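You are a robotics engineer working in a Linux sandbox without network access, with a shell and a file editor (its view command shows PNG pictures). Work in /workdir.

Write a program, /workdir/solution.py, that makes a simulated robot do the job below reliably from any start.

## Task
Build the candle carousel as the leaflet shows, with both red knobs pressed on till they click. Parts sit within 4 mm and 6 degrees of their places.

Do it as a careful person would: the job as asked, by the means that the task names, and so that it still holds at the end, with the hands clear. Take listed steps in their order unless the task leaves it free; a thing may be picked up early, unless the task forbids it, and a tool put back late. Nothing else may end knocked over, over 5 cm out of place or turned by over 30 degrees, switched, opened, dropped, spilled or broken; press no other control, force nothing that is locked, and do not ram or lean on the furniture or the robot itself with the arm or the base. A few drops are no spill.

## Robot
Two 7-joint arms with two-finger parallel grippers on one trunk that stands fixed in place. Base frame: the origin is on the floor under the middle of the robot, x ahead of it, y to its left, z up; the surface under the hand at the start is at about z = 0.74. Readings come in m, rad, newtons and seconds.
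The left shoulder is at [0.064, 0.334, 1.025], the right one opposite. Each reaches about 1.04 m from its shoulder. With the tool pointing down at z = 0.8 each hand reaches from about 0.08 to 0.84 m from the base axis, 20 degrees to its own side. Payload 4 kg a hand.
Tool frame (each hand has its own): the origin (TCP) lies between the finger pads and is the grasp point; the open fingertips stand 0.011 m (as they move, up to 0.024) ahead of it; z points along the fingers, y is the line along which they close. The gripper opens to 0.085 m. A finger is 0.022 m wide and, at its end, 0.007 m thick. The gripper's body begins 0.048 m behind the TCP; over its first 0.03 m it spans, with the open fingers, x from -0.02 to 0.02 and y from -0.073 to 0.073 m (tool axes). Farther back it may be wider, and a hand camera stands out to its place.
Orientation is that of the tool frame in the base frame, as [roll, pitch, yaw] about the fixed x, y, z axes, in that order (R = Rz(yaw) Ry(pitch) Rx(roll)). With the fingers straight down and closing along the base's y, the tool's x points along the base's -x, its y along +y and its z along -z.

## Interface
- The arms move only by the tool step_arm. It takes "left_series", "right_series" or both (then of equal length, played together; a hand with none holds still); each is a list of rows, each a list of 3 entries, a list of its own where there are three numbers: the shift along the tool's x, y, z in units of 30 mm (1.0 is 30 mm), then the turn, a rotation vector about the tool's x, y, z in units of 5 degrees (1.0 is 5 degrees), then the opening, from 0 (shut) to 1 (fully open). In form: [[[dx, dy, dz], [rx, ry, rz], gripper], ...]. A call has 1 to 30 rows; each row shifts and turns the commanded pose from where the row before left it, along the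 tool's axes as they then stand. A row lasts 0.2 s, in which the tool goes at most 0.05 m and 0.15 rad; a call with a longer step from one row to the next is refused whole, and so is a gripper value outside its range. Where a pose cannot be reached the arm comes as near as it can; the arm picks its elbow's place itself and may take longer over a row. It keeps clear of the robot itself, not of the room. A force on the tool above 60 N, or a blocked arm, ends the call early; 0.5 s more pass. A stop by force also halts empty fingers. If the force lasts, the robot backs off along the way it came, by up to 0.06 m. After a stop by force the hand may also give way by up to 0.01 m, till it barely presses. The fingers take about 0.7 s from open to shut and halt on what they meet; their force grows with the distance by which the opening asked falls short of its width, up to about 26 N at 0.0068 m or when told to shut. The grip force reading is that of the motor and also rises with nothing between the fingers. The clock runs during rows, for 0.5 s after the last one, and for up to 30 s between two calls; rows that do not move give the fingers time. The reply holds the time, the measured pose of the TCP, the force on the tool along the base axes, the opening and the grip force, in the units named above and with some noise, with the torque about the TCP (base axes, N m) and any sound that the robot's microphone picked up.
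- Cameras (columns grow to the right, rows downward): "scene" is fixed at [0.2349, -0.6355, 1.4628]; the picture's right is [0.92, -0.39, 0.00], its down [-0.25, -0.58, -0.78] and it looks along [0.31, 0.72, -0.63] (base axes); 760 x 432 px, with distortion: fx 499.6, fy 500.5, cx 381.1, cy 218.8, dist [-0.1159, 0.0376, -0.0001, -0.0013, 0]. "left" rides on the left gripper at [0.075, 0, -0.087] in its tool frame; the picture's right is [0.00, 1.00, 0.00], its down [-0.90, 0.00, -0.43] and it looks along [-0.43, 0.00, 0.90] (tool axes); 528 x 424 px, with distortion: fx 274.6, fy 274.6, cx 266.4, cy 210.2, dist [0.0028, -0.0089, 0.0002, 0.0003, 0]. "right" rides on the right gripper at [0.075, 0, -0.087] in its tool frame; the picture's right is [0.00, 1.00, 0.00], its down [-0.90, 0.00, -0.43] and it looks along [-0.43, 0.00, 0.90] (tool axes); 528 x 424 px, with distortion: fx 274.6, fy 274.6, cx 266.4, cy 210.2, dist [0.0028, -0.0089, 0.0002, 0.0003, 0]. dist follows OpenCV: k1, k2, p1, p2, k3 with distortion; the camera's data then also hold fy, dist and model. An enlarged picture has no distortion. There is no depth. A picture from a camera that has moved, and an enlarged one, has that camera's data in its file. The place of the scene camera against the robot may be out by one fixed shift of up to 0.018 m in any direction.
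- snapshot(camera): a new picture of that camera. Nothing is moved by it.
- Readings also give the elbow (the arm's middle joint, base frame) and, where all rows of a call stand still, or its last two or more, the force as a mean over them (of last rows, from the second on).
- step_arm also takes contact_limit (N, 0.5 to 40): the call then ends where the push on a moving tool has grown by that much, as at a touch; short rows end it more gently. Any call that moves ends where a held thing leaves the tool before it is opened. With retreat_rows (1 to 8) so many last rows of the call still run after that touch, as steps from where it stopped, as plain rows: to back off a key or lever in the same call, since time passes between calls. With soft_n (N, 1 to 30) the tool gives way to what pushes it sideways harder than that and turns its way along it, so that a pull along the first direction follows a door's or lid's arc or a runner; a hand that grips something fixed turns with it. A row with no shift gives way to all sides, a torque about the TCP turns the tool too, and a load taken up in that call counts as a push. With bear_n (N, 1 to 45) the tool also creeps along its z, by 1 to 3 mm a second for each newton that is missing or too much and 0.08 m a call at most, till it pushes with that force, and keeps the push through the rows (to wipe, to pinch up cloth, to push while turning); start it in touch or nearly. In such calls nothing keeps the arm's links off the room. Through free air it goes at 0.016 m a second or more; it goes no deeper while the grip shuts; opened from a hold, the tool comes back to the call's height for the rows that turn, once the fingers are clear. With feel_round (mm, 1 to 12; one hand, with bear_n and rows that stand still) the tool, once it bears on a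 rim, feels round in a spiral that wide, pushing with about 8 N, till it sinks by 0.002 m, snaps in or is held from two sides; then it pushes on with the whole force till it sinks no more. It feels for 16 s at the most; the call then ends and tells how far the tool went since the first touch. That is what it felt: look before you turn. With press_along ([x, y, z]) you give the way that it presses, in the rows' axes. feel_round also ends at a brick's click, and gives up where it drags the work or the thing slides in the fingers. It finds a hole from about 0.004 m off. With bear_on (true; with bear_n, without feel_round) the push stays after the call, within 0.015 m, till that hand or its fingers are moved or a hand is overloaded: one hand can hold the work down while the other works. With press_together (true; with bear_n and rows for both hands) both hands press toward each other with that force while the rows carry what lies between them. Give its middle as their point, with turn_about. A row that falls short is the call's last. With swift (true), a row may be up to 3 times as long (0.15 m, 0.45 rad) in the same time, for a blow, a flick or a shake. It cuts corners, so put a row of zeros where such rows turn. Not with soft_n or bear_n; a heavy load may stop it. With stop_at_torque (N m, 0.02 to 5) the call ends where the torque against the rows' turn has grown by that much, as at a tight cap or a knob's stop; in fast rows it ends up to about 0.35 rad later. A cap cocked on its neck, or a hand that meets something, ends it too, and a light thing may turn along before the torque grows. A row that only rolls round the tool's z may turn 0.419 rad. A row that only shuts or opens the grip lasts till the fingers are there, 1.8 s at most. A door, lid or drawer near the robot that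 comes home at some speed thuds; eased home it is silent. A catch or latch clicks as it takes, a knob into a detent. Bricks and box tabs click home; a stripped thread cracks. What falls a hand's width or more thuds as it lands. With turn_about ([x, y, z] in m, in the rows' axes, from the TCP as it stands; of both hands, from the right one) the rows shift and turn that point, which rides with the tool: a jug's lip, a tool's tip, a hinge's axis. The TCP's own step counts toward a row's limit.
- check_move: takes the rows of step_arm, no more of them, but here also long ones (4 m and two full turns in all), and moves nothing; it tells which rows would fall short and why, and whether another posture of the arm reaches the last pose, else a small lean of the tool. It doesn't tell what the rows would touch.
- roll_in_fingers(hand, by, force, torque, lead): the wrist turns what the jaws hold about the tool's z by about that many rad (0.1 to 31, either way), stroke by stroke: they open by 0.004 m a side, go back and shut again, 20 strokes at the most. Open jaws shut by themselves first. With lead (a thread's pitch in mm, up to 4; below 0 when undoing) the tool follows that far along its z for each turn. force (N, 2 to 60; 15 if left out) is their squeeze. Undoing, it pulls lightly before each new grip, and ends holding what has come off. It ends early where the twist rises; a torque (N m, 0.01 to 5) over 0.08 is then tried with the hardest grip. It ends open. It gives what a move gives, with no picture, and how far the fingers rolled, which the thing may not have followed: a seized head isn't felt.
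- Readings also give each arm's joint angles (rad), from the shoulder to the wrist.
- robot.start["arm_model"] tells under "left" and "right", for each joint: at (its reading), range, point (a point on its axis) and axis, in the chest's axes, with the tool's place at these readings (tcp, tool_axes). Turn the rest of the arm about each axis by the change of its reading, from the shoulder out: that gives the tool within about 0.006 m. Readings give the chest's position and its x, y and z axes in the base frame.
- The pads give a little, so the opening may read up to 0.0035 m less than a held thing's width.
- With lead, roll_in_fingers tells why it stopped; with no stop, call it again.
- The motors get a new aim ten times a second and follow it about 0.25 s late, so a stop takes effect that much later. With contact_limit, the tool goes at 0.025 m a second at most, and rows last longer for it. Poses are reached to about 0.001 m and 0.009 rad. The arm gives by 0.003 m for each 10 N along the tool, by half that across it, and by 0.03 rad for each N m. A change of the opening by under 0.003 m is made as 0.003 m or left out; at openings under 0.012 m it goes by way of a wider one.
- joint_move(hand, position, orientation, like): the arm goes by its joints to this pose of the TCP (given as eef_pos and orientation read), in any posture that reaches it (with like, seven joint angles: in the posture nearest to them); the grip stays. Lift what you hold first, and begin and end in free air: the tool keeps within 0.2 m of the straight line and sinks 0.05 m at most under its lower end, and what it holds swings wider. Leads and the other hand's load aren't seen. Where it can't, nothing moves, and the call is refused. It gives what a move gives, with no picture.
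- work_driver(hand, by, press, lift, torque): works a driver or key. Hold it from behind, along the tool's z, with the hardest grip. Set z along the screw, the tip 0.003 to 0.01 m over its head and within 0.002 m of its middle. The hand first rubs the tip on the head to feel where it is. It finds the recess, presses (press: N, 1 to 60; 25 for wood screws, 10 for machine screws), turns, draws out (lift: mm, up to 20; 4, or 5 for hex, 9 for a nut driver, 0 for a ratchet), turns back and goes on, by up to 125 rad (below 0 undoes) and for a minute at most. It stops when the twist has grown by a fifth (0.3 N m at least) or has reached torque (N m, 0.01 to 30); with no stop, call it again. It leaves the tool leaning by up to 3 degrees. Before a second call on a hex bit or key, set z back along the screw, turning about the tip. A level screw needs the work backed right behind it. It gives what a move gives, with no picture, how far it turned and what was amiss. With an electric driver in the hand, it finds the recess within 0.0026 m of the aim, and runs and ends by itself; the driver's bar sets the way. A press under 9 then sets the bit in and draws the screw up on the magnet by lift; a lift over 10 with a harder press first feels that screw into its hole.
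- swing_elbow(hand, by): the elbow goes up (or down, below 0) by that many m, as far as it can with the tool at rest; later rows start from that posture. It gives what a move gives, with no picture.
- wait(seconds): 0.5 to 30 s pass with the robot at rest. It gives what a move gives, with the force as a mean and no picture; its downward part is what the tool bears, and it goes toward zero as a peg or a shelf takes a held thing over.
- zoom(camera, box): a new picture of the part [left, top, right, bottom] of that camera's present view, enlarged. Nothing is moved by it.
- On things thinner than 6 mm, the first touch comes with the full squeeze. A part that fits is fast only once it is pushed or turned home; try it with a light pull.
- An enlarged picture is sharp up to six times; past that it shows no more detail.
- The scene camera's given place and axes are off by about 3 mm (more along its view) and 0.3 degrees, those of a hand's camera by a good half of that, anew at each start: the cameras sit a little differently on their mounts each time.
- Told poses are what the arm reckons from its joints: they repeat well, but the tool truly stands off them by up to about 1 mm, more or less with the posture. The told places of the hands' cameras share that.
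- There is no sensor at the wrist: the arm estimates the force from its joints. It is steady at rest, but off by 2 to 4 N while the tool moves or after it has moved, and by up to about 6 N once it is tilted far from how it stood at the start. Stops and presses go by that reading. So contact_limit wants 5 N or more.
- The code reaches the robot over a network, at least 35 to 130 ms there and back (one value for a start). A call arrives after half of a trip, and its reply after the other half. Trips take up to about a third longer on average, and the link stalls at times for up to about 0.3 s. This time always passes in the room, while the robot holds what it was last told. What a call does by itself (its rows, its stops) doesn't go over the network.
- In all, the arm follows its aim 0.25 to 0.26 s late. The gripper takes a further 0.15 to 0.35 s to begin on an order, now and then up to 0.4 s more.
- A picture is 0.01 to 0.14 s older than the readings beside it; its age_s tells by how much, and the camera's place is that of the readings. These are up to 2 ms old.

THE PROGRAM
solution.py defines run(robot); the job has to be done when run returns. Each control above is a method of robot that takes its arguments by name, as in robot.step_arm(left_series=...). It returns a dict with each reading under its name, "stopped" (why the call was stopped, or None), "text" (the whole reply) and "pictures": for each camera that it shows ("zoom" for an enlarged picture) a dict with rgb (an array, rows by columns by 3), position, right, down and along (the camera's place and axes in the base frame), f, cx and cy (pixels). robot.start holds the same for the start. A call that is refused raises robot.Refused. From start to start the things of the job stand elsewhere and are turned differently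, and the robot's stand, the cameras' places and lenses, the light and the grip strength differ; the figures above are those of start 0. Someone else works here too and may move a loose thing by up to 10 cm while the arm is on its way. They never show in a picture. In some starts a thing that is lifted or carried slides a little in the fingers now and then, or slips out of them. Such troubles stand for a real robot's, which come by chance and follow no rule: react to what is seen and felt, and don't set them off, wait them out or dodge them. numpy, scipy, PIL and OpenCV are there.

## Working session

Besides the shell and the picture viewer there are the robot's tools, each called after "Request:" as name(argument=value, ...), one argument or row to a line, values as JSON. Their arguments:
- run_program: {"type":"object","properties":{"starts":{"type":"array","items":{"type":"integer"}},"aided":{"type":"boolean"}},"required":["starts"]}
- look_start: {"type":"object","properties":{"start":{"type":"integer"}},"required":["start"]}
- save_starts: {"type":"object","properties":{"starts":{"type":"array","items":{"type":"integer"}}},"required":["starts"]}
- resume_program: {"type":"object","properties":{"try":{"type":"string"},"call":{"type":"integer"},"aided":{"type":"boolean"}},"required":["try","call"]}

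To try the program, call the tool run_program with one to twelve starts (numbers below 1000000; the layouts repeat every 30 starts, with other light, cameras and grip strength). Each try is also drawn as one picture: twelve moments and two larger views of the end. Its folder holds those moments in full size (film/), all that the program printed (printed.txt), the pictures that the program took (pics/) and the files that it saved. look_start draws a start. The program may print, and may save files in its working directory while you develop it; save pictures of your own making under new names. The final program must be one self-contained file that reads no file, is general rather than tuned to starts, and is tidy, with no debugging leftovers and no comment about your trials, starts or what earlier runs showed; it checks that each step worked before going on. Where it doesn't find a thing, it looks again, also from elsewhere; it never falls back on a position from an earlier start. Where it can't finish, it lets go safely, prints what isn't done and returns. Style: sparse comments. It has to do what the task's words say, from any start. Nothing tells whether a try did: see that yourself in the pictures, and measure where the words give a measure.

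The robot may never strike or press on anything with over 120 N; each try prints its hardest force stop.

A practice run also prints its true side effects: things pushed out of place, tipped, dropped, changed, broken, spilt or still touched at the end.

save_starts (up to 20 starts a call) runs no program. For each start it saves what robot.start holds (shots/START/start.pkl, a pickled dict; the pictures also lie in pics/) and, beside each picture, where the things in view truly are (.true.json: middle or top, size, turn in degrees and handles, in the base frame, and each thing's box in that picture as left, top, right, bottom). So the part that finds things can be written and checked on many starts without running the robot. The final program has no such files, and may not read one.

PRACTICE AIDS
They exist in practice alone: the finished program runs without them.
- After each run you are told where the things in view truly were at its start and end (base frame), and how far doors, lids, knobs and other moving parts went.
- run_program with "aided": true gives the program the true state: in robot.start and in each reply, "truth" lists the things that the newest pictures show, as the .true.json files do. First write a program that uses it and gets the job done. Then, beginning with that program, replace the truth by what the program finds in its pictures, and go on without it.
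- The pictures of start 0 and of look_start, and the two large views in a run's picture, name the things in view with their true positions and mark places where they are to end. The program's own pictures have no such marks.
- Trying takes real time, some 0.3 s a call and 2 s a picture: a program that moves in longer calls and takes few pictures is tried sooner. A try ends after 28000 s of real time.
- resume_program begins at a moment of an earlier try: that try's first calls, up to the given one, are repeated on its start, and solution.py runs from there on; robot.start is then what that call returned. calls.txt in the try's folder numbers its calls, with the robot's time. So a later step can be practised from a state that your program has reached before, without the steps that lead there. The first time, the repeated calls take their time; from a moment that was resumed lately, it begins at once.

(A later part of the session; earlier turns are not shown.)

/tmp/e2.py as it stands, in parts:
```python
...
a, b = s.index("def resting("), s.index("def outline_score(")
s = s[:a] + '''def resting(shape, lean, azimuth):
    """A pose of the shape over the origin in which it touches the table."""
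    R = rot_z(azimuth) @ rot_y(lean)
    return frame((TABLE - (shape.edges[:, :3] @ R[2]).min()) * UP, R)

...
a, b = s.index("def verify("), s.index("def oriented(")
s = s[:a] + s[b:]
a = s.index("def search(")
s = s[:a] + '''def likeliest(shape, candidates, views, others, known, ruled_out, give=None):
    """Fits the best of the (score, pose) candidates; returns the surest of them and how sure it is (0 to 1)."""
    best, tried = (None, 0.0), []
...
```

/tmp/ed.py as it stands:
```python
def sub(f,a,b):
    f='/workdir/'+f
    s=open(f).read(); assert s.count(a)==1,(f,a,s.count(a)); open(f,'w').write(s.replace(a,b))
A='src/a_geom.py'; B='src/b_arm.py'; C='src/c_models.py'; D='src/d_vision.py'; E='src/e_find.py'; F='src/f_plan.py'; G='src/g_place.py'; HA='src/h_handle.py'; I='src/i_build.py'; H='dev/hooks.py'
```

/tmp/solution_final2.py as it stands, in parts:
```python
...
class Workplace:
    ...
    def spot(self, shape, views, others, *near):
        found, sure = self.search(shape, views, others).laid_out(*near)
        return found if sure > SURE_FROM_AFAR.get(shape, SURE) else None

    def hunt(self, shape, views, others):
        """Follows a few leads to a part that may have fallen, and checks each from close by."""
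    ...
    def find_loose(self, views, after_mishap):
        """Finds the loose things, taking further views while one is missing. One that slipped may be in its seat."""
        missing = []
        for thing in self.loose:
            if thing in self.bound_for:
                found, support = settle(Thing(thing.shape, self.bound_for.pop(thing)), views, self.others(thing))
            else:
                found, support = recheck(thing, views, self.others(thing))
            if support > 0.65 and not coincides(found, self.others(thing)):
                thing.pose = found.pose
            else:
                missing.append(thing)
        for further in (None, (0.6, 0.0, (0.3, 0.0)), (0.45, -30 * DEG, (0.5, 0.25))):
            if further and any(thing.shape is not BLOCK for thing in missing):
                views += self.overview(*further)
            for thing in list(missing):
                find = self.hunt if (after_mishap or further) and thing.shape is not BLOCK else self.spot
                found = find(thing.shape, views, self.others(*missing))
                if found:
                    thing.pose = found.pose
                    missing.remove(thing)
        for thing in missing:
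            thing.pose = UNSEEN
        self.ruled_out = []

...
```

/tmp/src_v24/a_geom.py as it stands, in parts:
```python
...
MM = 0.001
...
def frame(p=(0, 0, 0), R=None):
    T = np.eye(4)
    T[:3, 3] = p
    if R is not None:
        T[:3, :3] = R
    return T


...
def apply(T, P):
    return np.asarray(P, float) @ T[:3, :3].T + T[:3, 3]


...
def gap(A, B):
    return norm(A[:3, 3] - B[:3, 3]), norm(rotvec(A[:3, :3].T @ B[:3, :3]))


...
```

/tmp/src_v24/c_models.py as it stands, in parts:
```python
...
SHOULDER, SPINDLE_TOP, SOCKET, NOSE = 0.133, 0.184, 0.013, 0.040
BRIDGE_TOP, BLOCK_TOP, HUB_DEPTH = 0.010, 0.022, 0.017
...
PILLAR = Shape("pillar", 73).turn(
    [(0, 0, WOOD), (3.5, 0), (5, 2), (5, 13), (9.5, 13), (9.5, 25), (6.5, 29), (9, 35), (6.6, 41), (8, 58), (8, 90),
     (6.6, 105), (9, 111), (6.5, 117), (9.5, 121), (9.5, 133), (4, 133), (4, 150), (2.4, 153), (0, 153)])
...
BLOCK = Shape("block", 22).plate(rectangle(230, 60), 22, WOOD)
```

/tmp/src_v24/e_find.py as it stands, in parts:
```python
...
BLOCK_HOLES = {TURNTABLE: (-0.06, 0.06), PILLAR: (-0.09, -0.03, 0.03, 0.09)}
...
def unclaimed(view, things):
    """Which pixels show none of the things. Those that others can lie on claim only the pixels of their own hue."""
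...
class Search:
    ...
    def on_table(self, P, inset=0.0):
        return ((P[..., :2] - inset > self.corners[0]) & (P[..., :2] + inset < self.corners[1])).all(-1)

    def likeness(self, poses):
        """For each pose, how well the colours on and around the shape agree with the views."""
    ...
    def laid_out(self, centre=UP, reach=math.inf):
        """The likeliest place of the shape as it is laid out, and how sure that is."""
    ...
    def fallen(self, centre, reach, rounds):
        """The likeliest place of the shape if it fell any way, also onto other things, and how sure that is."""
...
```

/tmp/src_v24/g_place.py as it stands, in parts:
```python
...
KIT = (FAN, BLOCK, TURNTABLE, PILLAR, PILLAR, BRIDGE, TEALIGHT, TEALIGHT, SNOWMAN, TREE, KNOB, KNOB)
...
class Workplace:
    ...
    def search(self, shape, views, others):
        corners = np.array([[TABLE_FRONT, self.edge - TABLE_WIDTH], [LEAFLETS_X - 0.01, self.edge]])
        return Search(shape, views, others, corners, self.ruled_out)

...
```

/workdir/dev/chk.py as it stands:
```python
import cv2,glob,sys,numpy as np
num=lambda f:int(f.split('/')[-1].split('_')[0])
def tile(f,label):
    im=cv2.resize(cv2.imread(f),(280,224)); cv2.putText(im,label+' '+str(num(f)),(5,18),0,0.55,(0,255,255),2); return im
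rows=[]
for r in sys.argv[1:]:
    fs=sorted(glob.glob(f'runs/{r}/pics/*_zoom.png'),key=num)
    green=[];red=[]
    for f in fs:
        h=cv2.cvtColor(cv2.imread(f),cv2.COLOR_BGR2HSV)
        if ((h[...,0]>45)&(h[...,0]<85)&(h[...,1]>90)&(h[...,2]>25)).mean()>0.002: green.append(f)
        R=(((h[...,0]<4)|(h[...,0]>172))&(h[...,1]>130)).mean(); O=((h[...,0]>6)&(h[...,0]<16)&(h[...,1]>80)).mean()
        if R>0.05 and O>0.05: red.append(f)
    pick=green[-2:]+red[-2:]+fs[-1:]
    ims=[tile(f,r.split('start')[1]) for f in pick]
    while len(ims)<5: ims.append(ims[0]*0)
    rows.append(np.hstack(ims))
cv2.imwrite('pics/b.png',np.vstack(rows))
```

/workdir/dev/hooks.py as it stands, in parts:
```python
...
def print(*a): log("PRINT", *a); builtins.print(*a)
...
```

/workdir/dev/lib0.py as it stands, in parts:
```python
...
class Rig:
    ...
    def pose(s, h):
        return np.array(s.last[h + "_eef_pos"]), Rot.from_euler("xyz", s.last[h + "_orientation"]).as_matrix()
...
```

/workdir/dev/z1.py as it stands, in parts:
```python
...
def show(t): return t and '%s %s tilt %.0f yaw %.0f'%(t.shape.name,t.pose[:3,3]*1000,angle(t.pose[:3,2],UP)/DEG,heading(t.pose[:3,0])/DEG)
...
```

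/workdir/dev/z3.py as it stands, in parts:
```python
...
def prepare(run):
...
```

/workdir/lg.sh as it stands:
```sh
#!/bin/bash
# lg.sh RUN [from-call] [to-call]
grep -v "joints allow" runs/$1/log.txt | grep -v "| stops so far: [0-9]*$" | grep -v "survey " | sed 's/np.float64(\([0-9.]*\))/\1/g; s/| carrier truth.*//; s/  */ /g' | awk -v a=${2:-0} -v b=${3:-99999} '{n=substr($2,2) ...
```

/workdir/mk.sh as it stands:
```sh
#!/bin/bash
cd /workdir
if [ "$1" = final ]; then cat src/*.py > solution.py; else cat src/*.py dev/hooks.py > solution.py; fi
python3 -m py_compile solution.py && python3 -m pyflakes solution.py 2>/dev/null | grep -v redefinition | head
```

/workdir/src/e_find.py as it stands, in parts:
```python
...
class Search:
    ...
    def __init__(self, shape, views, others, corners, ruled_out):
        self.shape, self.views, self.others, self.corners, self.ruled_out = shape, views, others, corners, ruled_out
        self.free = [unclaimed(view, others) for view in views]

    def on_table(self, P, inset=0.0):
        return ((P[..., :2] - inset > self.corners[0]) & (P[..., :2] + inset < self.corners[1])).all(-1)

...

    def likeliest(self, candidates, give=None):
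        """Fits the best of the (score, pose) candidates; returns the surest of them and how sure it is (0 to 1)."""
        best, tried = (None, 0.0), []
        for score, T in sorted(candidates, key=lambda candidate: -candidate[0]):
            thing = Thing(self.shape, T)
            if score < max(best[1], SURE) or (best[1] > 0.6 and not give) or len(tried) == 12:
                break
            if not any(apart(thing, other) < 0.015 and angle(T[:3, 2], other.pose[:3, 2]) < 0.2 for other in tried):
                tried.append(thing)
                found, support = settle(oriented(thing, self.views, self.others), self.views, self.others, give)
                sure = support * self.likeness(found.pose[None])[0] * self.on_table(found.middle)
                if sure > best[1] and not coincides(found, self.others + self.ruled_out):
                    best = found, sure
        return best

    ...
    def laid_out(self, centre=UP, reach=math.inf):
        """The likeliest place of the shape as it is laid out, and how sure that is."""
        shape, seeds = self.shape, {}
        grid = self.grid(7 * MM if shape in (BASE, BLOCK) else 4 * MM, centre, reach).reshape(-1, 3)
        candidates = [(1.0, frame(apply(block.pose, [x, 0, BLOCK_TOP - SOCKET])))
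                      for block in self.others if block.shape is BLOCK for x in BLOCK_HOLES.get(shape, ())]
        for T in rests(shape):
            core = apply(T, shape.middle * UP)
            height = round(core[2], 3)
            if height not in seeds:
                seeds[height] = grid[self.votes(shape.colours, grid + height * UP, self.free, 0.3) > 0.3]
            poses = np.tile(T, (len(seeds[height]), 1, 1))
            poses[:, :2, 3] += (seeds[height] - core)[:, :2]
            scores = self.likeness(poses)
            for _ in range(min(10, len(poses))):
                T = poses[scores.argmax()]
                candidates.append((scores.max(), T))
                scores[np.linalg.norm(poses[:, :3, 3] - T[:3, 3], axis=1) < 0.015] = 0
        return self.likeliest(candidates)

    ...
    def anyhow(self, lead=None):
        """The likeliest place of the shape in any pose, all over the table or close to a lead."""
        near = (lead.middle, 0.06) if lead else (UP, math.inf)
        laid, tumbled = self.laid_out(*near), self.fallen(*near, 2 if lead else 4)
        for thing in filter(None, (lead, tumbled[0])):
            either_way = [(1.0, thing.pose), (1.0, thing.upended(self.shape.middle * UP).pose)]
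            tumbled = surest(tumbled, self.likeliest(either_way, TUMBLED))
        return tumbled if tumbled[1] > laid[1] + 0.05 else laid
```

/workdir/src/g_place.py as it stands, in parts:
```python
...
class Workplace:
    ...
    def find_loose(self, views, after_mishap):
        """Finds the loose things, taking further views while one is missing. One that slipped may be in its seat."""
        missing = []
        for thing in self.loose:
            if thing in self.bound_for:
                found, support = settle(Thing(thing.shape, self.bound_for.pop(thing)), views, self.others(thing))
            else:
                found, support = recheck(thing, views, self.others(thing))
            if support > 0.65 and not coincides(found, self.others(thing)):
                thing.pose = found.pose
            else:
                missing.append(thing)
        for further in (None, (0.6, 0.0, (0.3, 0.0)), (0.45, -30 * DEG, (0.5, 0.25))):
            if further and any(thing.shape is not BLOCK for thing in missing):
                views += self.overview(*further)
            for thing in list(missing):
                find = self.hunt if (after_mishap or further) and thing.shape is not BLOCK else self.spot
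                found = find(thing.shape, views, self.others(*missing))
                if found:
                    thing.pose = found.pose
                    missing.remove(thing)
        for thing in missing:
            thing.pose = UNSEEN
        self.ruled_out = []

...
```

```bash
cd /workdir; PYTHONPATH=/tmp python3 - <<'E'
from ed import *
sub(E,'''        self.free = [unclaimed(view, others) for view in views]
''','''        self.free = [unclaimed(view, others) for view in views]
        self.holes = [frame(apply(block.pose, [x, 0, BLOCK_TOP - SOCKET]))
                      for block in others if block.shape is BLOCK for x in BLOCK_HOLES.get(shape, ())]
''')
sub(E,'''    def likeliest(self, candidates, give=None):
''','''    def sureness(self, thing, support):
        """How sure a fitted thing is (0 to 1). A pillar in the block, which has its hue, shows only half as well."""
        stowed = self.shape is PILLAR and any(gap(T, thing.pose)[0] < 4 * MM for T in self.holes)
        return support * min(1, self.likeness(thing.pose[None])[0] * (1 + stowed)) * self.on_table(thing.middle)

    def likeliest(self, candidates, give=None):
''')
sub(E,'returns the surest of them and how sure it is (0 to 1)."""','returns the surest of them and how sure it is."""')
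sub(E,'''                sure = support * self.likeness(found.pose[None])[0] * self.on_table(found.middle)
''','''                sure = self.sureness(found, support)
''')
sub(E,'''        candidates = [(1.0, frame(apply(block.pose, [x, 0, BLOCK_TOP - SOCKET])))
                      for block in self.others if block.shape is BLOCK for x in BLOCK_HOLES.get(shape, ())]
''','''        candidates = [(1.0, T) for T in self.holes]
''')
sub(E,'''        laid, tumbled = self.laid_out(*near), self.fallen(*near, 2 if lead else 4)
''','''        laid = self.laid_out(*near)
        if self.shape is BLOCK:
            return laid
        tumbled = self.fallen(*near, 2 if lead else 4)
''')
sub(G,'''                find = self.hunt if (after_mishap or further) and thing.shape is not BLOCK else self.spot
''','''                find = self.hunt if further or (after_mishap and thing.shape is not BLOCK) else self.spot
''')
E
diff -r /tmp/src_v24 src | grep -c '^[<>]'; awk 'length>120' src/*.py | wc -l
cd dev; R=$(ls ../runs | grep -E '^0(29|3[0-6])_')
(OMP_NUM_THREADS=1 python3 z3.py $(echo "$R" | awk 'NR%2==0') > /tmp/z3a.log 2>&1 &); OMP_NUM_THREADS=1 timeout 560 python3 z3.py $(echo "$R" | awk 'NR%2==1') > /tmp/z3b.log 2>&1; sleep 15; cat /tmp/z3a.log /tmp/z3b.log | sort | awk '{printf "%s:%s,%s ", $2,$6,$7}'
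```

```text
21
0
73:pil75,pil63 75:pil80,pil77 76:pil85,pil72 20:pil80,pil55 21:pil84,pil65 22:pil79,pil59 23:pil75,pil55 24:pil75,pil64 25:pil71,pil72 26:pil85,pil72 27:pil62,pil65 28:pil66,pil63 29:pil84,pil82 50:pil75,pil53 53:pil37,pil27 55:pil79,pil77 95:pil80,pil79 97:pil65,pil60 90:pil69,pil65 91:pil74,pil75 92:pil82,pil68 93:pil81,pil74 94:pil71,pil61 96:pil80,pil74 98:pil78,pil80 99:pil68,pil68 100:pil81,pil72 101:pil80,pil69 102:pil76,pil85 107:pil81,pil65 109:pil51,pil42 
```

```bash
cd /workdir/dev; cat > z5.py <<'E'
from z3 import *
for run in sys.argv[1:]:
    W,views=prepare(run); found=[W.base]; out=[]
    for shape in KIT[:5]:
        S=W.search(shape,views,found); t,s=S.laid_out(); found.append(t)
        if shape is PILLAR: out.append('%.1f'%(1000*min(gap(T,t.pose)[0] for T in S.holes)))
        if len(sys.argv)==2: print('%.2f'%s,show(t))
    print(run,'pillar to hole mm',out,flush=True)
E
OMP_NUM_THREADS=1 python3 z5.py 033_start53 & OMP_NUM_THREADS=1 python3 z5.py 030_start23 036_start109 033_start50 031_start25 034_start90 035_start99; wait
```

```text
0.68 fan [658.4  92.7 740. ] tilt 0 yaw 2
0.57 block [ 625.3 -433.   740. ] tilt 0 yaw 82
0.60 turntable [ 594.5 -351.   739.4] tilt 21 yaw -122
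0.37 pillar [ 614.2 -514.2  749. ] tilt 0 yaw 0
0.27 pillar [ 622.4 -454.7  749. ] tilt 0 yaw -0
033_start53 pillar to hole mm ['8.0', '8.0']
030_start23 pillar to hole mm ['0.2', '0.2']
036_start109 pillar to hole mm ['0.9', '0.6']
033_start50 pillar to hole mm ['0.2', '0.1']
031_start25 pillar to hole mm ['0.2', '0.2']
034_start90 pillar to hole mm ['0.4', '0.2']
035_start99 pillar to hole mm ['0.5', '0.4']
```

```bash
cd /workdir; PYTHONPATH=/tmp python3 - <<'E'
from ed import *
sub(E,'any(gap(T, thing.pose)[0] < 4 * MM for T in self.holes)','any(gap(T, thing.pose)[0] < 0.015 for T in self.holes)')
E
sed -i 's/^SETS = \[.*/SETS = []/' dev/hooks.py; ./mk.sh; echo 'SURE_FROM_AFAR[BLOCK] = 0.99' >> solution.py; cd dev; OMP_NUM_THREADS=1 python3 z3.py 033_start53
```

```text
033  53 fan68 blo57 tur60 pil75 pil55 bri81 tea75 tea75 sno59 tre68 kno71 kno57 |t 28/27 20/37 |p 81/46 76/36  7/33  8/26
```

Request:
run_program(
  starts=[109,53],
)

```text
start 109: the program ran to its end; ended at 861 s after 490 calls; force stops 0; side effects: none; picture: runs/037_start109/film.png
truly, at the start (base frame, m): carousel base middle [0.62, 0.045, 0.753], turned -84.0 degrees; carousel turntable middle [0.663, -0.42, 0.832], turned -113.0 degrees; turned fir tree middle [0.46, -0.435, 0.771], turned -38.0 degrees; turned snowman middle [0.722, -0.191, 0.769], turned -1.0 degrees; carousel pillar middle [0.66, -0.265, 0.825], turned -90.0 degrees; carousel pillar middle [0.66, -0.325, 0.825], turned -90.0 degrees; carousel bridge middle [0.457, 0.272, 0.745], turned 58.0 degrees; carousel fan middle [0.652, 0.407, 0.765], turned 156.0 degrees; carousel tealight middle [0.591, 0.247, 0.748], turned -64.0 degrees; carousel tealight middle [0.436, 0.101, 0.748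], turned 139.0 degrees; ball knob middle [0.506, -0.188, 0.751], turned 13.0 degrees; ball knob middle [0.577, -0.154, 0.751], turned 126.0 degrees; spindle block middle [0.66, -0.235, 0.751], turned -90.0 degrees; box leaflet middle [0.861, -0.18, 0.873], turned 90.0 degrees; carousel leaflet middle [0.887, 0.268, 0.873], turned -90.0 degrees
truly, at the end (base frame, m): carousel base middle [0.62, 0.045, 0.753], turned -84.0 degrees; carousel turntable middle [0.62, 0.045, 0.84], turned -83.0 degrees; turned fir tree middle [0.65, 0.049, 0.8], turned -107.0 degrees; turned snowman middle [0.59, 0.042, 0.798], turned -84.0 degrees; carousel pillar middle [0.612, 0.12, 0.823], turned -55.0 degrees; carousel pillar middle [0.628, -0.029, 0.823], turned -54.0 degrees; carousel bridge middle [0.62, 0.046, 0.885], turned 96.0 degrees; carousel fan middle [0.62, 0.045, 0.939], turned 141.0 degrees; carousel tealight middle [0.553, 0.09, 0.768], turned -89.0 degrees; carousel tealight middle [0.563, -0.012, 0.768], turned 160.0 degrees; ball knob middle [0.628, -0.029, 0.901], turned 19.0 degrees; ball knob middle [0.612, 0.12, 0.901], turned 147.0 degrees; spindle block middle [0.66, -0.235, 0.751], turned -90.0 degrees
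truly, parts that move: brown pizza box right back ear turns from 90 (shut) to 0 (open) degrees: 0 at the start, 0 to 0 on the way, 0 at the end
the snowman had to be set down anew; going at it again

start 53: the program ran to its end; ended at 746 s after 418 calls; force stops 0; side effects: none; picture: runs/037_start53/film.png
truly, at the start (base frame, m): carousel base middle [0.635, -0.15, 0.753], turned -90.0 degrees; carousel turntable middle [0.562, -0.349, 0.827], turned 58.0 degrees; turned fir tree middle [0.512, -0.569, 0.771], turned 75.0 degrees; turned snowman middle [0.485, -0.222, 0.769], turned -17.0 degrees; carousel pillar middle [0.623, -0.454, 0.825], turned -98.0 degrees; carousel pillar middle [0.615, -0.514, 0.825], turned -98.0 degrees; carousel bridge middle [0.512, 0.136, 0.745], turned 82.0 degrees; carousel fan middle [0.66, 0.093, 0.765], turned 92.0 degrees; carousel tealight middle [0.444, -0.373, 0.748], turned -163.0 degrees; carousel tealight middle [0.458, -0.147, 0.748], turned -78.0 degrees; ball knob middle [0.499, -0.412, 0.751], turned -150.0 degrees; ball knob middle [0.44, -0.457, 0.751], turned 87.0 degrees; spindle block middle [0.627, -0.424, 0.751], turned -98.0 degrees; carousel leaflet middle [0.879, 0.08, 0.873], turned -90.0 degrees; box leaflet middle [0.861, -0.38, 0.873], turned 90.0 degrees
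truly, at the end (base frame, m): carousel base middle [0.635, -0.15, 0.753], turned -90.0 degrees; carousel turntable middle [0.635, -0.15, 0.84], turned 90.0 degrees; turned fir tree middle [0.665, -0.15, 0.8], turned -135.0 degrees; turned snowman middle [0.605, -0.151, 0.798], turned -91.0 degrees; carousel pillar middle [0.635, -0.075, 0.823], turned -71.0 degrees; carousel pillar middle [0.635, -0.225, 0.823], turned -65.0 degrees; carousel bridge middle [0.635, -0.15, 0.885], turned 90.0 degrees; carousel fan middle [0.635, -0.151, 0.939], turned 91.0 degrees; carousel tealight middle [0.573, -0.202, 0.768], turned -147.0 degrees; carousel tealight middle [0.573, -0.099, 0.768], turned -93.0 degrees; ball knob middle [0.635, -0.075, 0.901], turned -121.0 degrees; ball knob middle [0.635, -0.225, 0.901], turned 117.0 degrees; spindle block middle [0.627, -0.424, 0.751], turned -98.0 degrees
truly, parts that move: brown pizza box right back ear turns from 90 (shut) to 0 (open) degrees: 0 at the start, 0 to 0 on the way, 0 at the end; brown pizza box right side turns from 90 (shut) to 0 (open) degrees: 0 at the start, 0 to 0 on the way, 0 at the end
the pillar is not where it was expected; going at it again
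```

```bash
cd /workdir; ./mk.sh final; for r in 037_start109 037_start53; do echo == $r; grep -h "survey \|locate" runs/$r/log.txt | grep -i "block\|pillar\|turntable" | sed 's/np.float64(\([0-9.]*\))/\1/g; s/  */ /g' | cut -c1-170 | head -14; W=150 ./lg.sh $r | grep "confirm\|!\|look_round" | awk '{printf "%s %s %s %s; ", $2,$3,$4,$5}'; echo; done; W=200 ./lg.sh 037_start53 | grep -B4 -A6 "PRINT"
```

```text
== 037_start109
 104.6 #64 locate block 8 sure 0.43 (array([ 662.8, -232.9, 762. ]), '')
 163.8 #80 locate block 13 sure 0.43 (array([ 662.8, -232.7, 762. ]), '')
 163.8 #80 survey block [ 662.8 -232.7 740. ] tilt 0
 163.8 #80 survey turntable [ 666.6 -418.3 738.6] tilt 1
 163.8 #80 survey pillar [ 663.7 -265.1 740. ] tilt 0
 163.8 #80 survey pillar [ 663.6 -326.6 740. ] tilt 0
#83 confirm turntable 0.97; #101 confirm turntable 0.96; #105 confirm turntable 0.98; #109 confirm snowman 0.83; #113 confirm snowman 0.86; #131 confirm snowman 0.82; #134 confirm turntable 0.99; #137 confirm snowman 0.83; #155 confirm snowman 0.88; #171 confirm snowman 0.89; #175 confirm snowman 0.91; #193 confirm tree 0.93; #210 confirm tree 0.94; #233 ! drive the; #240 confirm tealight 0.83; #257 confirm tealight 0.93; #276 confirm tealight 0.87; #293 confirm tealight 0.96; #299 confirm pillar 0.73; #317 confirm pillar 0.96; #321 confirm pillar 0.78; #339 confirm pillar 0.89; #344 confirm bridge 0.96; #361 confirm bridge 0.92; #386 confirm knob 0.96; #403 confirm knob 0.96; #431 ! drive the; #438 confirm knob 0.91; #455 confirm knob 0.95; #471 confirm fan 0.93; #488 confirm fan 0.93; 
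== 037_start53
 112.4 #62 locate block 8 sure 0.58 (array([ 624.8, -433.1, 762. ]), '')
 170.7 #76 locate block 13 sure 0.65 (array([ 625.9, -425.3, 762. ]), '')
 170.7 #76 survey block [ 625.9 -425.3 740. ] tilt 0
 170.7 #76 survey turntable [ 593.9 -351.1 739.5] tilt 21
 170.7 #76 survey pillar [ 614.5 -517. 740. ] tilt 0
 170.7 #76 survey pillar [ 622.7 -455.8 740. ] tilt 0
#79 confirm turntable 0.96; #96 confirm turntable 0.98; #100 confirm turntable 0.99; #104 confirm snowman 0.88; #109 confirm snowman 0.9; #126 confirm snowman 0.9; #130 confirm snowman 0.91; #159 confirm tree 0.96; #176 confirm tree 0.9; #193 confirm tealight 0.86; #210 confirm tealight 0.93; #215 confirm tealight 0.95; #231 confirm tealight 0.96; #235 confirm pillar 0.62; #253 confirm pillar 0.86; #261 look_round True pillar; #261 ! confirm the; #261 ! grasp the; #261 ! seat the; #264 confirm pillar 0.9; #281 confirm pillar 0.89; #285 confirm bridge 0.97; #303 confirm bridge 0.94; #314 ! drive the; #321 confirm knob 0.95; #338 confirm knob 0.95; #358 ! drive the; #365 confirm knob 0.95; #382 confirm knob 0.95; #400 confirm fan 0.94; #417 confirm fan 0.92; 
 485.3 #261 look_round True pillar [ 613.3 -514.5 749. ] 
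 485.3 #261 ! confirm the pillar is not where it was expected [0.54, 0.55, 0.86, 0.85]
 485.3 #261 ! grasp the pillar is not where it was expected 
 485.3 #261 ! seat the pillar is not where it was expected 
 485.3 #261 PRINT the pillar is not where it was expected; going at it again
 485.3 #261 SPUN 0 
 485.3 #261 plan pillar right tilt -0 cost 0.00 goal 0 w19 cpu 0.0
 485.3 #261 plan pillar right tilt -0 cost 0.00 goal 8 w19 cpu 0.1
 491.6 #264 confirm pillar 0.9 moved [-0.3 0.1 -0. ] 0.0 deg 
 495.9 #266 creep False off [-0.3 -0.1 -0.2] dF [-2.4 1.2 -0.6]
 497.1 #267 creep False off [-0.3 -0.1 -0.4] dF [ 0. -0.1 0.8]
```

```bash
cd /workdir; W=220 ./lg.sh 037_start109 | grep -B1 -A2 "! drive"; W=220 ./lg.sh 037_start53 | grep -A1 "! drive"; PYTHONPATH=/tmp python3 - <<'E'
from ed import *
sub(G,'''            for thing in list(missing):
                find = self.hunt if further or (after_mishap and thing.shape is not BLOCK) else self.spot
                found = find(thing.shape, views, self.others(*missing))
''','''            for thing in list(missing):
                others = self.others(*missing)
                if thing.shape is BLOCK:
                    found = self.spot(BLOCK, views, others) or self.hunt(BLOCK, views, others)
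                else:
                    found = (self.hunt if after_mishap or further else self.spot)(thing.shape, views, others)
''')
E
./mk.sh final; awk 'length>120' solution.py | wc -l; diff /tmp/solution_final2.py solution.py; cp solution.py /tmp/solution_final3.py; cp -r src /tmp/src_v25
```

```text
 435.9 #224 SPUN 0 
 450.2 #233 ! drive the left hand finds no free way 
 459.0 #237 WICK 
 459.0 #237 plan tealight right tilt -0 cost 0.00 goal 0 w38 cpu 0.0
--
 746.1 #420 STRAIGHTENED left [ 0.1 0.8 -0.7 1. 0.5 1.5 1.2] [ 0. 0.2 0. 1.5 -0. 1.4 0. ]
 761.8 #431 ! drive the right hand finds no free way 
 769.6 #434 LEAN 
 769.6 #434 plan knob left tilt -0 cost 0.00 goal 0 w22 cpu 0.0
 571.2 #314 ! drive the right hand finds no free way 
 580.3 #318 LEAN 
--
 646.3 #358 ! drive the right hand finds no free way 
 655.4 #362 LEAN 
0
986a987,988
>         self.holes = [frame(apply(block.pose, [x, 0, BLOCK_TOP - SOCKET]))
>                       for block in others if block.shape is BLOCK for x in BLOCK_HOLES.get(shape, ())]
1017a1020,1024
>     def sureness(self, thing, support):
>         """How sure a fitted thing is (0 to 1). A pillar in the block, which has its hue, shows only half as well."""
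>         stowed = self.shape is PILLAR and any(gap(T, thing.pose)[0] < 0.015 for T in self.holes)
>         return support * min(1, self.likeness(thing.pose[None])[0] * (1 + stowed)) * self.on_table(thing.middle)
> 
1019c1026
<         """Fits the best of the (score, pose) candidates; returns the surest of them and how sure it is (0 to 1)."""
---
>         """Fits the best of the (score, pose) candidates; returns the surest of them and how sure it is."""
1028c1035
<                 sure = support * self.likeness(found.pose[None])[0] * self.on_table(found.middle)
---
>                 sure = self.sureness(found, support)
1042,1043c1049
<         candidates = [(1.0, frame(apply(block.pose, [x, 0, BLOCK_TOP - SOCKET])))
<                       for block in self.others if block.shape is BLOCK for x in BLOCK_HOLES.get(shape, ())]
---
>         candidates = [(1.0, T) for T in self.holes]
1100c1106,1109
<         laid, tumbled = self.laid_out(*near), self.fallen(*near, 2 if lead else 4)
---
>         laid = self.laid_out(*near)
>         if self.shape is BLOCK:
>             return laid
>         tumbled = self.fallen(*near, 2 if lead else 4)
1534,1535c1543,1547
<                 find = self.hunt if (after_mishap or further) and thing.shape is not BLOCK else self.spot
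<                 found = find(thing.shape, views, self.others(*missing))
---
>                 others = self.others(*missing)
>                 if thing.shape is BLOCK:
>                     found = self.spot(BLOCK, views, others) or self.hunt(BLOCK, views, others)
>                 else:
>                     found = (self.hunt if after_mishap or further else self.spot)(thing.shape, views, others)
```

```bash
cd /workdir; sed -n 1,194p src/h_handle.py
```

```text
# ---------------------------------------------------------------- handling

TOUCH = 7
MISSES = np.array([[0, 0], [0, 0], [1.5, 0], [-1.5, 0], [0, 1.5], [0, -1.5]]) * MM


class Handler(Workplace):
    """Picks parts up and sets them down."""

    def __init__(self, robot):
        super().__init__(robot)
        self.tried, self.block_moved = [], False

    def above(self, part, T):
        """A grasping pose drawn back till the fingers are clear of the part."""
        return backed(T, part.points[:, 2].max() - T[2, 3] + 0.042)

    def grasp(self, arm, part, hold):
        expected = part.pose @ hold.pose
        arm.grip, arm.opening = hold, hold.opening
        self.travel(arm, self.above(part, expected))
        if part in self.loose:
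            self.confirm(arm, part)
        T = part.pose @ hold.pose
        if gap(T, expected)[0] > 5 * MM and self.room(part).crowding(arm, T, arm.opening) == math.inf:
            raise Trouble(f"the {part.shape.name} has moved")
        arm.move([self.above(part, T)])
        if arm.creep(backed(T, 6 * MM), TOUCH, 5 * MM) or arm.creep(T, TOUCH):
            if gap(arm.pose, T)[0] > 3 * MM:
                self.let_go(arm, part)
                raise Lost(f"something is in the way of the fingers at the {part.shape.name}")
            arm.move([backed(arm.pose, 1.2 * MM)])
        arm.jaws(max(0.0, hold.width - GRIPS[part.shape].squeeze))
        if not max(hold.width - 4.5 * MM, 3 * MM) < arm.width < hold.width + 3 * MM:
            self.let_go(arm, part)
            raise Lost(f"the fingers missed the {part.shape.name}")
        contact = apply(inverse(arm.pose), part.at(hold.pose[2, 3]))
        part.pose = shifted(part.pose, -contact[1] * arm.pose[:3, 1])
        arm.held, arm.hold = part, inverse(arm.pose) @ part.pose

    def let_go(self, arm, part):
        arm.held = None
        arm.jaws(arm.grip.opening)
        arm.glide([backed(arm.commanded, 0.012)], step=0.01, rest=0)
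        arm.glide([self.above(part, arm.commanded)], step=0.02)

    def measure(self, arm, carrier, seat):
        """Finds in one picture how the held part sits in the fingers and where its seat is."""
        part = arm.held
        view = arm.picture(np.vstack([part.points, surround(seat[:3, 3], 0.065)]))
        others = self.others(part)
        pads = frame(apply(arm.pose, [0, 0, fingertip(arm.width) - 8 * MM]), arm.pose[:3, :3])
        best = part, 0.0
        for slid in (None, (2, 0.5, 3, 0.5, 4, 2), (4, 0.5, 7, 0.5, 10, 3)):
            found = part.moved(guess([part], [view], slid, pads, others)) if slid else part
            for spread in (2.5 * MM, MM):
                D, support = fit([found], [view], (1.5, 0.7, 1.5, 0.5, 2, 1.5), pads, others, spread)
                found = found.moved(D)
            if support > best[1] + 0.05:
                best = found, support
            if best[1] > 0.75:
                break
        if best[1] > 0.35:
            part.pose = unspun(best[0], part).pose
            arm.hold = inverse(arm.pose) @ part.pose
        if carrier in self.built and self.track([view], self.loose) < 0.4:
            raise Lost("the carousel is not where it was")
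        if carrier.shape is TURNTABLE:
            riders = [thing for thing in self.riders() if thing is not part]
            self.shift(riders, fit(riders, [view], (0.5, 0.5, 0.7, 0.3, 0.3, 4), others=self.others(*riders))[0])

    def lower(self, arm, carrier, local, entry):
        """Brings the held part over its seat on the carrier and lowers it in."""
        part = arm.held
        grip = GRIPS[part.shape]
        allowance = 0.5 * entry if part.shape in (KNOB, FAN) else max(2.5 * MM, 0.3 * min(entry, SOCKET))

        def aim(height):
            return shifted(carrier.pose @ local @ inverse(arm.hold), height * UP)
        self.travel(arm, aim(entry + 0.022), part)
        self.measure(arm, carrier, carrier.pose @ local)
        for miss in MISSES:
            clearance = min(self.room(part).clearance(arm, aim(grip.drop + 2 * MM), arm.width))
            if arm.slack(aim(0))[0] < 0.03 or clearance < -MM:
                raise Trouble(f"the {part.shape.name} has slid too far in the fingers")
            arm.move([aim(entry + 7 * MM)], step=0.02)
            self.measure(arm, carrier, carrier.pose @ local)
            forward = unit(arm.pose[:3, 0] * [1, 1, 0])
            aside = miss[0] * forward + miss[1] * np.cross(UP, forward)
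            arm.move([shifted(aim(entry + 3 * MM), aside)])
            arm.creep(shifted(aim(grip.drop), aside), TOUCH, 1.5 * MM)
            if not arm.held:
                raise Lost(f"the {part.shape.name} has slipped out of the fingers")
            short = arm.pose[2, 3] - aim(grip.drop)[2, 3]
            if short < allowance or not entry:
                return
            arm.move([shifted(arm.commanded, (entry + 4 * MM - short) * UP)], step=0.01)
        raise Trouble(f"the {part.shape.name} does not go into its place")

    def carry(self, part, move, carrier, local, entry):
        arm = move.arm
        self.tried.append(move)
        self.grasp(arm, part, move.hold)
        origin, arm.clicked = part.pose, False
        try:
            arm.move([backed(arm.commanded, 0.015)], step=0.01, rest=0)
            arm.move([shifted(arm.commanded, 0.02 * UP)], step=0.02)
            self.lower(arm, carrier, local, entry)
        except Trouble:
            if arm.held:
                self.put_back(arm, origin)
            else:
                part.pose, self.bound_for[part] = UNSEEN, carrier.pose @ local
            raise
        part.pose = carrier.pose @ local
        self.let_go(arm, part)

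    def put_back(self, arm, origin):
        """Returns the held part to where it came from or, failing that, sets it on whatever is below."""
        part, T = arm.held, origin @ inverse(arm.hold)
        try:
            self.travel(arm, backed(T, 0.03), part)
        except Trouble:
            T = shifted(arm.commanded, (TABLE - part.points[:, 2].min()) * UP)
        if arm.held:
            arm.creep(T, TOUCH)
            self.let_go(arm, part)

    def open_spots(self, part):
        """Places on the table with room for a part, the best first."""
        spots = np.mgrid[0.47:0.66:0.02, self.edge - TABLE_WIDTH + 0.12:self.edge - 0.12:0.02, TABLE:1].reshape(3, -1).T
        radius = np.linalg.norm(part.points - part.middle, axis=1).max()
        space = cKDTree(self.room(part).points[:, :2]).query(spots[:, :2])[0] - min(radius, 0.085)
        merit = np.minimum(space, 0.08) - 0.08 * np.linalg.norm(spots - part.middle, axis=1) - (space < 0.015)
        for _ in range(10):
            if merit.max() > -0.5:
                spot = spots[merit.argmax()]
                merit[np.linalg.norm(spots - spot, axis=1) < 0.07] = -1
                yield spot

    def relay(self, part, righted=False, useful=lambda stood: True):
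        """Sets a part down in the open, in a way that is useful. Returns whether it was done."""
        room, lift = self.room(part), GRIPS[part.shape].drop * UP
        for spot in self.open_spots(part):
            stands = [standing(part.shape, R, spot) for R in attitudes(part, righted)]
            while stands:
                move = plan(self.arms, part, [shifted(T, lift) for T in stands], room, tried=self.tried)
                if move is None:
                    break
                stand = stands[move.goal]
                if useful(Thing(part.shape, stand)):
                    self.carry(part, move, FLOOR, stand, 0.0)
                    self.tried = []
                    self.confirm(move.arm, part)
                    return True
                stands = [T for T in stands if angle(T[:3, 2], stand[:3, 2]) > 0.1]
        return False

    def takeable(self, part, room):
        return plan(self.arms, part, [part.pose], room)

    def make_room(self, part):
        """Moves a neighbour that hems a part in. Returns whether it was done."""
        for other in sorted(self.loose, key=lambda thing: apart(thing, part))[1:4]:
            if other.shape not in (BLOCK, *BLOCK_HOLES) and self.takeable(part, self.room(part, other)):
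                if self.relay(other, useful=lambda stood: apart(stood, part) > apart(other, part) + 0.05):
                    return True
        return not self.block_moved and self.slide_block(part)

    def slide_block(self, part):
        """Slides the block and what stands in it a few centimetres, to where it frees a part."""
        block = self.parts(BLOCK)[0]
        group = [block] + [thing for thing in self.loose if thing.shape in BLOCK_HOLES and thing.pose[2, 2] > 0.99
                           and (abs(apply(inverse(block.pose), thing.at(0))) < [0.11, 0.02, 0.02]).all()]
        rest, options = self.room(*group), []
        for step in (frame(0.04 * level(a)) for a in AZIMUTHS[::2]):
            swept = np.vstack([apply(between(np.eye(4), step, share), block.points) for share in (0.5, 1)])
            if rest.tree.query(swept)[0].min() > 6 * MM and swept[:, 0].max() < LEAFLETS_X - 0.015:
                after = Room(self.others(part, *group) + [thing.moved(step) for thing in group], self.edge)
                moves = self.takeable(part, after), plan(self.arms, block, [step @ block.pose], self.room(block))
                if all(moves):
                    options.append((moves[0].cost + moves[1].cost, step, moves[1]))
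        if not options:
            return False
        _, step, move = min(options, key=lambda option: option[0])
        self.grasp(move.arm, block, move.hold)
        move.arm.held, self.block_moved = None, True
        move.arm.glide([step @ move.arm.commanded], step=0.005)
        self.shift(group, step)
        self.let_go(move.arm, block)
        self.confirm(move.arm, block)
        return True
```

Request:
run_program(
  starts=[79,103,105,106,51],
)

```text
start 79: the program ran to its end; ended at 945 s after 541 calls; force stops 0; side effects: none; picture: runs/038_start79/film.png
truly, at the start (base frame, m): carousel base middle [0.62, 0.045, 0.753], turned -84.0 degrees; carousel turntable middle [0.663, -0.42, 0.832], turned -113.0 degrees; turned fir tree middle [0.46, -0.435, 0.771], turned -38.0 degrees; turned snowman middle [0.722, -0.19, 0.769], turned -1.0 degrees; carousel pillar middle [0.66, -0.265, 0.825], turned -90.0 degrees; carousel pillar middle [0.66, -0.325, 0.825], turned -90.0 degrees; carousel bridge middle [0.457, 0.272, 0.745], turned 58.0 degrees; carousel fan middle [0.652, 0.407, 0.765], turned 156.0 degrees; carousel tealight middle [0.591, 0.248, 0.748], turned -64.0 degrees; carousel tealight middle [0.436, 0.101, 0.748], turned 139.0 degrees; ball knob middle [0.506, -0.188, 0.751], turned 13.0 degrees; ball knob middle [0.577, -0.154, 0.751], turned 126.0 degrees; spindle block middle [0.66, -0.235, 0.751], turned -90.0 degrees; box leaflet middle [0.861, -0.18, 0.873], turned 90.0 degrees; carousel leaflet middle [0.887, 0.268, 0.873], turned -90.0 degrees
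truly, at the end (base frame, m): carousel base middle [0.62, 0.045, 0.753], turned -84.0 degrees; carousel turntable middle [0.62, 0.046, 0.84], turned 95.0 degrees; turned snowman middle [0.59, 0.043, 0.798], turned -85.0 degrees; carousel pillar middle [0.612, 0.12, 0.823], turned -54.0 degrees; carousel pillar middle [0.627, -0.029, 0.823], turned -70.0 degrees; carousel bridge middle [0.62, 0.046, 0.885], turned 96.0 degrees; carousel fan middle [0.62, 0.045, 0.939], turned 141.0 degrees; carousel tealight middle [0.553, 0.091, 0.768], turned -90.0 degrees; carousel tealight middle [0.564, -0.012, 0.768], turned 159.0 degrees; ball knob middle [0.627, -0.029, 0.901], turned 18.0 degrees; ball knob middle [0.612, 0.12, 0.901], turned 150.0 degrees; spindle block middle [0.66, -0.235, 0.751], turned -90.0 degrees
truly, parts that move: brown pizza box right lid wing turns from 90 (shut) to 0 (open) degrees: 0 at the start, 0 to 0 on the way, 0 at the end; brown pizza box right back ear turns from 90 (shut) to 0 (open) degrees: 0 at the start, 0 to 0 on the way, 0 at the end
the snowman had to be set down anew; going at it again
the bridge has slipped out of the fingers; going at it again

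start 103: the program ran to its end; ended at 898 s after 494 calls; force stops 0; side effects: none; picture: runs/038_start103/film.png
truly, at the start (base frame, m): carousel base middle [0.627, 0.093, 0.753], turned -88.0 degrees; carousel turntable middle [0.54, -0.163, 0.827], turned 120.0 degrees; turned fir tree middle [0.41, -0.322, 0.771], turned -100.0 degrees; turned snowman middle [0.457, -0.218, 0.769], turned 40.0 degrees; carousel pillar middle [0.653, -0.255, 0.825], turned -86.0 degrees; carousel pillar middle [0.657, -0.315, 0.825], turned -86.0 degrees; carousel bridge middle [0.5, 0.362, 0.745], turned 78.0 degrees; carousel fan middle [0.651, 0.324, 0.765], turned 4.0 degrees; carousel tealight middle [0.437, 0.226, 0.748], turned -54.0 degrees; carousel tealight middle [0.442, 0.12, 0.748], turned 9.0 degrees; ball knob middle [0.532, -0.336, 0.751], turned 141.0 degrees; ball knob middle [0.557, -0.244, 0.751], turned 158.0 degrees; spindle block middle [0.651, -0.225, 0.751], turned -86.0 degrees; carousel leaflet middle [0.88, 0.314, 0.873], turned -91.0 degrees; box leaflet middle [0.861, -0.13, 0.873], turned 90.0 degrees
truly, at the end (base frame, m): carousel base middle [0.627, 0.093, 0.753], turned -88.0 degrees; carousel turntable middle [0.627, 0.093, 0.84], turned -88.0 degrees; turned fir tree middle [0.658, 0.095, 0.8], turned -150.0 degrees; turned snowman middle [0.597, 0.091, 0.798], turned -89.0 degrees; carousel pillar middle [0.625, 0.168, 0.823], turned -63.0 degrees; carousel pillar middle [0.63, 0.018, 0.823], turned -53.0 degrees; carousel bridge middle [0.627, 0.093, 0.885], turned 92.0 degrees; carousel fan middle [0.627, 0.093, 0.939], turned 2.0 degrees; carousel tealight middle [0.564, 0.142, 0.768], turned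 -69.0 degrees; carousel tealight middle [0.568, 0.04, 0.768], turned 24.0 degrees; ball knob middle [0.63, 0.018, 0.901], turned 158.0 degrees; ball knob middle [0.625, 0.168, 0.901], turned -171.0 degrees; spindle block middle [0.651, -0.225, 0.751], turned -86.0 degrees
truly, parts that move: brown pizza box right front ear turns from 90 (shut) to 0 (open) degrees: -0 at the start, -0 to -0 on the way, -0 at the end
the turntable is not where it was expected; going at it again
the turntable is not where it was expected; going at it again
the bridge has slipped out of the fingers; going at it again

start 105: the program ran to its end; ended at 1099 s after 580 calls; force stops 0; side effects: none; picture: runs/038_start105/film.png
truly, at the start (base frame, m): carousel base middle [0.598, 0.173, 0.753], turned -88.0 degrees; carousel turntable middle [0.621, -0.07, 0.828], turned 72.0 degrees; turned fir tree middle [0.624, -0.327, 0.771], turned 141.0 degrees; turned snowman middle [0.501, -0.343, 0.769], turned -52.0 degrees; carousel pillar middle [0.696, -0.162, 0.825], turned -90.0 degrees; carousel pillar middle [0.695, -0.222, 0.825], turned -90.0 degrees; carousel bridge middle [0.49, 0.512, 0.745], turned 89.0 degrees; carousel fan middle [0.648, 0.448, 0.765], turned -74.0 degrees; carousel tealight middle [0.441, 0.334, 0.748], turned -132.0 degrees; carousel tealight middle [0.482, 0.011, 0.748], turned -10.0 degrees; ball knob middle [0.446, 0.147, 0.751], turned -23.0 degrees; ball knob middle [0.544, -0.075, 0.751], turned 163.0 degrees; spindle block middle [0.696, -0.132, 0.751], turned -90.0 degrees
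truly, at the end (base frame, m): carousel base middle [0.598, 0.173, 0.753], turned -88.0 degrees; carousel turntable middle [0.598, 0.173, 0.84], turned -86.0 degrees; turned fir tree middle [0.628, 0.175, 0.8], turned 10.0 degrees; carousel pillar middle [0.594, 0.248, 0.823], turned -73.0 degrees; carousel pillar middle [0.601, 0.098, 0.823], turned -58.0 degrees; carousel bridge middle [0.598, 0.174, 0.885], turned 93.0 degrees; carousel fan middle [0.598, 0.174, 0.939], turned -87.0 degrees; carousel tealight middle [0.533, 0.222, 0.768], turned -144.0 degrees; carousel tealight middle [0.538, 0.119, 0.768], turned -8.0 degrees; ball knob middle [0.594, 0.248, 0.901], turned -6.0 degrees; ball knob middle [0.601, 0.098, 0.901], turned -179.0 degrees
truly, parts that move: brown pizza box right lid wing turns from 90 (shut) to 0 (open) degrees: 0 at the start, 0 to 0 on the way, 0 at the end
the snowman has slipped out of the fingers; going at it again
the snowman had to be righted; going at it again

start 106: the program ran to its end; ended at 687 s after 380 calls; force stops 0; side effects: none; picture: runs/038_start106/film.png
truly, at the start (base frame, m): carousel base middle [0.639, -0.011, 0.753], turned -88.0 degrees; carousel turntable middle [0.536, -0.289, 0.832], turned 81.0 degrees; turned fir tree middle [0.594, -0.471, 0.771], turned 136.0 degrees; turned snowman middle [0.441, -0.217, 0.769], turned 0.0 degrees; carousel pillar middle [0.681, -0.297, 0.825], turned -79.0 degrees; carousel pillar middle [0.692, -0.355, 0.825], turned -79.0 degrees; carousel bridge middle [0.491, 0.235, 0.745], turned 77.0 degrees; carousel fan middle [0.645, 0.215, 0.765], turned -81.0 degrees; carousel tealight middle [0.441, -0.028, 0.748], turned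 -7.0 degrees; carousel tealight middle [0.443, 0.045, 0.748], turned 134.0 degrees; ball knob middle [0.545, -0.185, 0.751], turned 103.0 degrees; ball knob middle [0.412, -0.293, 0.751], turned -62.0 degrees; spindle block middle [0.675, -0.267, 0.751], turned -79.0 degrees; box leaflet middle [0.861, -0.28, 0.873], turned 90.0 degrees; carousel leaflet middle [0.879, 0.185, 0.873], turned -91.0 degrees
truly, at the end (base frame, m): carousel base middle [0.639, -0.01, 0.753], turned -88.0 degrees; carousel turntable middle [0.64, -0.011, 0.84], turned -88.0 degrees; turned fir tree middle [0.67, -0.01, 0.8], turned 62.0 degrees; turned snowman middle [0.61, -0.011, 0.798], turned -89.0 degrees; carousel pillar middle [0.637, 0.064, 0.823], turned -46.0 degrees; carousel pillar middle [0.641, -0.085, 0.823], turned -46.0 degrees; carousel bridge middle [0.639, -0.011, 0.885], turned 91.0 degrees; carousel fan middle [0.639, -0.011, 0.939], turned -88.0 degrees; carousel tealight middle [0.579, -0.064, 0.768], turned 10.0 degrees; carousel tealight middle [0.576, 0.039, 0.768], turned 122.0 degrees; ball knob middle [0.637, 0.064, 0.901], turned 119.0 degrees; ball knob middle [0.641, -0.085, 0.901], turned -45.0 degrees; spindle block middle [0.675, -0.267, 0.751], turned -79.0 degrees
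truly, parts that move: brown pizza box right back ear turns from 90 (shut) to 0 (open) degrees: 0 at the start, 0 to 0 on the way, 0 at the end; brown pizza box right side turns from 90 (shut) to 0 (open) degrees: 0 at the start, 0 to 0 on the way, 0 at the end; brown pizza box right lid wing turns from 90 (shut) to 0 (open) degrees: 0 at the start, 0 to 0 on the way, 0 at the end

start 51: the program ran to its end; ended at 614 s after 357 calls; force stops 0; side effects: none; picture: runs/038_start51/film.png
truly, at the start (base frame, m): carousel base middle [0.634, 0.163, 0.753], turned -91.0 degrees; carousel turntable middle [0.483, -0.274, 0.832], turned 142.0 degrees; turned fir tree middle [0.588, 0.006, 0.771], turned -60.0 degrees; turned snowman middle [0.431, 0.177, 0.769], turned 142.0 degrees; carousel pillar middle [0.63, -0.18, 0.825], turned -77.0 degrees; carousel pillar middle [0.644, -0.239, 0.825], turned -77.0 degrees; carousel bridge middle [0.458, 0.364, 0.745], turned 71.0 degrees; carousel fan middle [0.615, 0.516, 0.765], turned -93.0 degrees; carousel tealight middle [0.595, 0.323, 0.748], turned 154.0 degrees; carousel tealight middle [0.461, 0.059, 0.748], turned 27.0 degrees; ball knob middle [0.485, -0.056, 0.751], turned 17.0 degrees; ball knob middle [0.451, -0.142, 0.751], turned 95.0 degrees; spindle block middle [0.623, -0.151, 0.751], turned -77.0 degrees
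truly, at the end (base frame, m): carousel base middle [0.634, 0.163, 0.753], turned -91.0 degrees; carousel turntable middle [0.634, 0.163, 0.84], turned -91.0 degrees; turned fir tree middle [0.664, 0.163, 0.8], turned 43.0 degrees; turned snowman middle [0.604, 0.163, 0.798], turned -91.0 degrees; carousel pillar middle [0.635, 0.238, 0.823], turned -33.0 degrees; carousel pillar middle [0.633, 0.088, 0.823], turned -48.0 degrees; carousel bridge middle [0.634, 0.163, 0.885], turned 89.0 degrees; carousel fan middle [0.634, 0.163, 0.939], turned -134.0 degrees; carousel tealight middle [0.572, 0.215, 0.768], turned 140.0 degrees; carousel tealight middle [0.572, 0.113, 0.768], turned 42.0 degrees; ball knob middle [0.635, 0.238, 0.901], turned 46.0 degrees; ball knob middle [0.633, 0.088, 0.901], turned 124.0 degrees
truly, parts that move: brown pizza box right side turns from 90 (shut) to 0 (open) degrees: 0 at the start, 0 to 0 on the way, 0 at the end; brown pizza box right back ear turns from 90 (shut) to 0 (open) degrees: 0 at the start, 0 to 0 on the way, 0 at the end
```

```bash
cd /workdir; python3 dev/chk.py 038_start79 038_start105; python3 - <<'E'
import cv2,glob,numpy as np
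num=lambda f:int(f.split('/')[-1].split('_')[0])
fs=sorted(glob.glob('/workdir/runs/038_start105/pics/*_zoom.png'),key=num)
# pictures of the later steps, in which the snowman shows on the turntable
pick=fs[-40::3][:10]
ims=[]
for f in pick:
    im=cv2.resize(cv2.imread(f),(280,224)); cv2.putText(im,'105 %d'%num(f),(5,18),0,0.55,(0,255,255),2); ims.append(im)
cv2.imwrite('/workdir/pics/b.png',np.vstack([cv2.imread('/workdir/pics/b.png'),np.hstack(ims[:5]),np.hstack(ims[5:])]))
E
```

```text
(no output)
```

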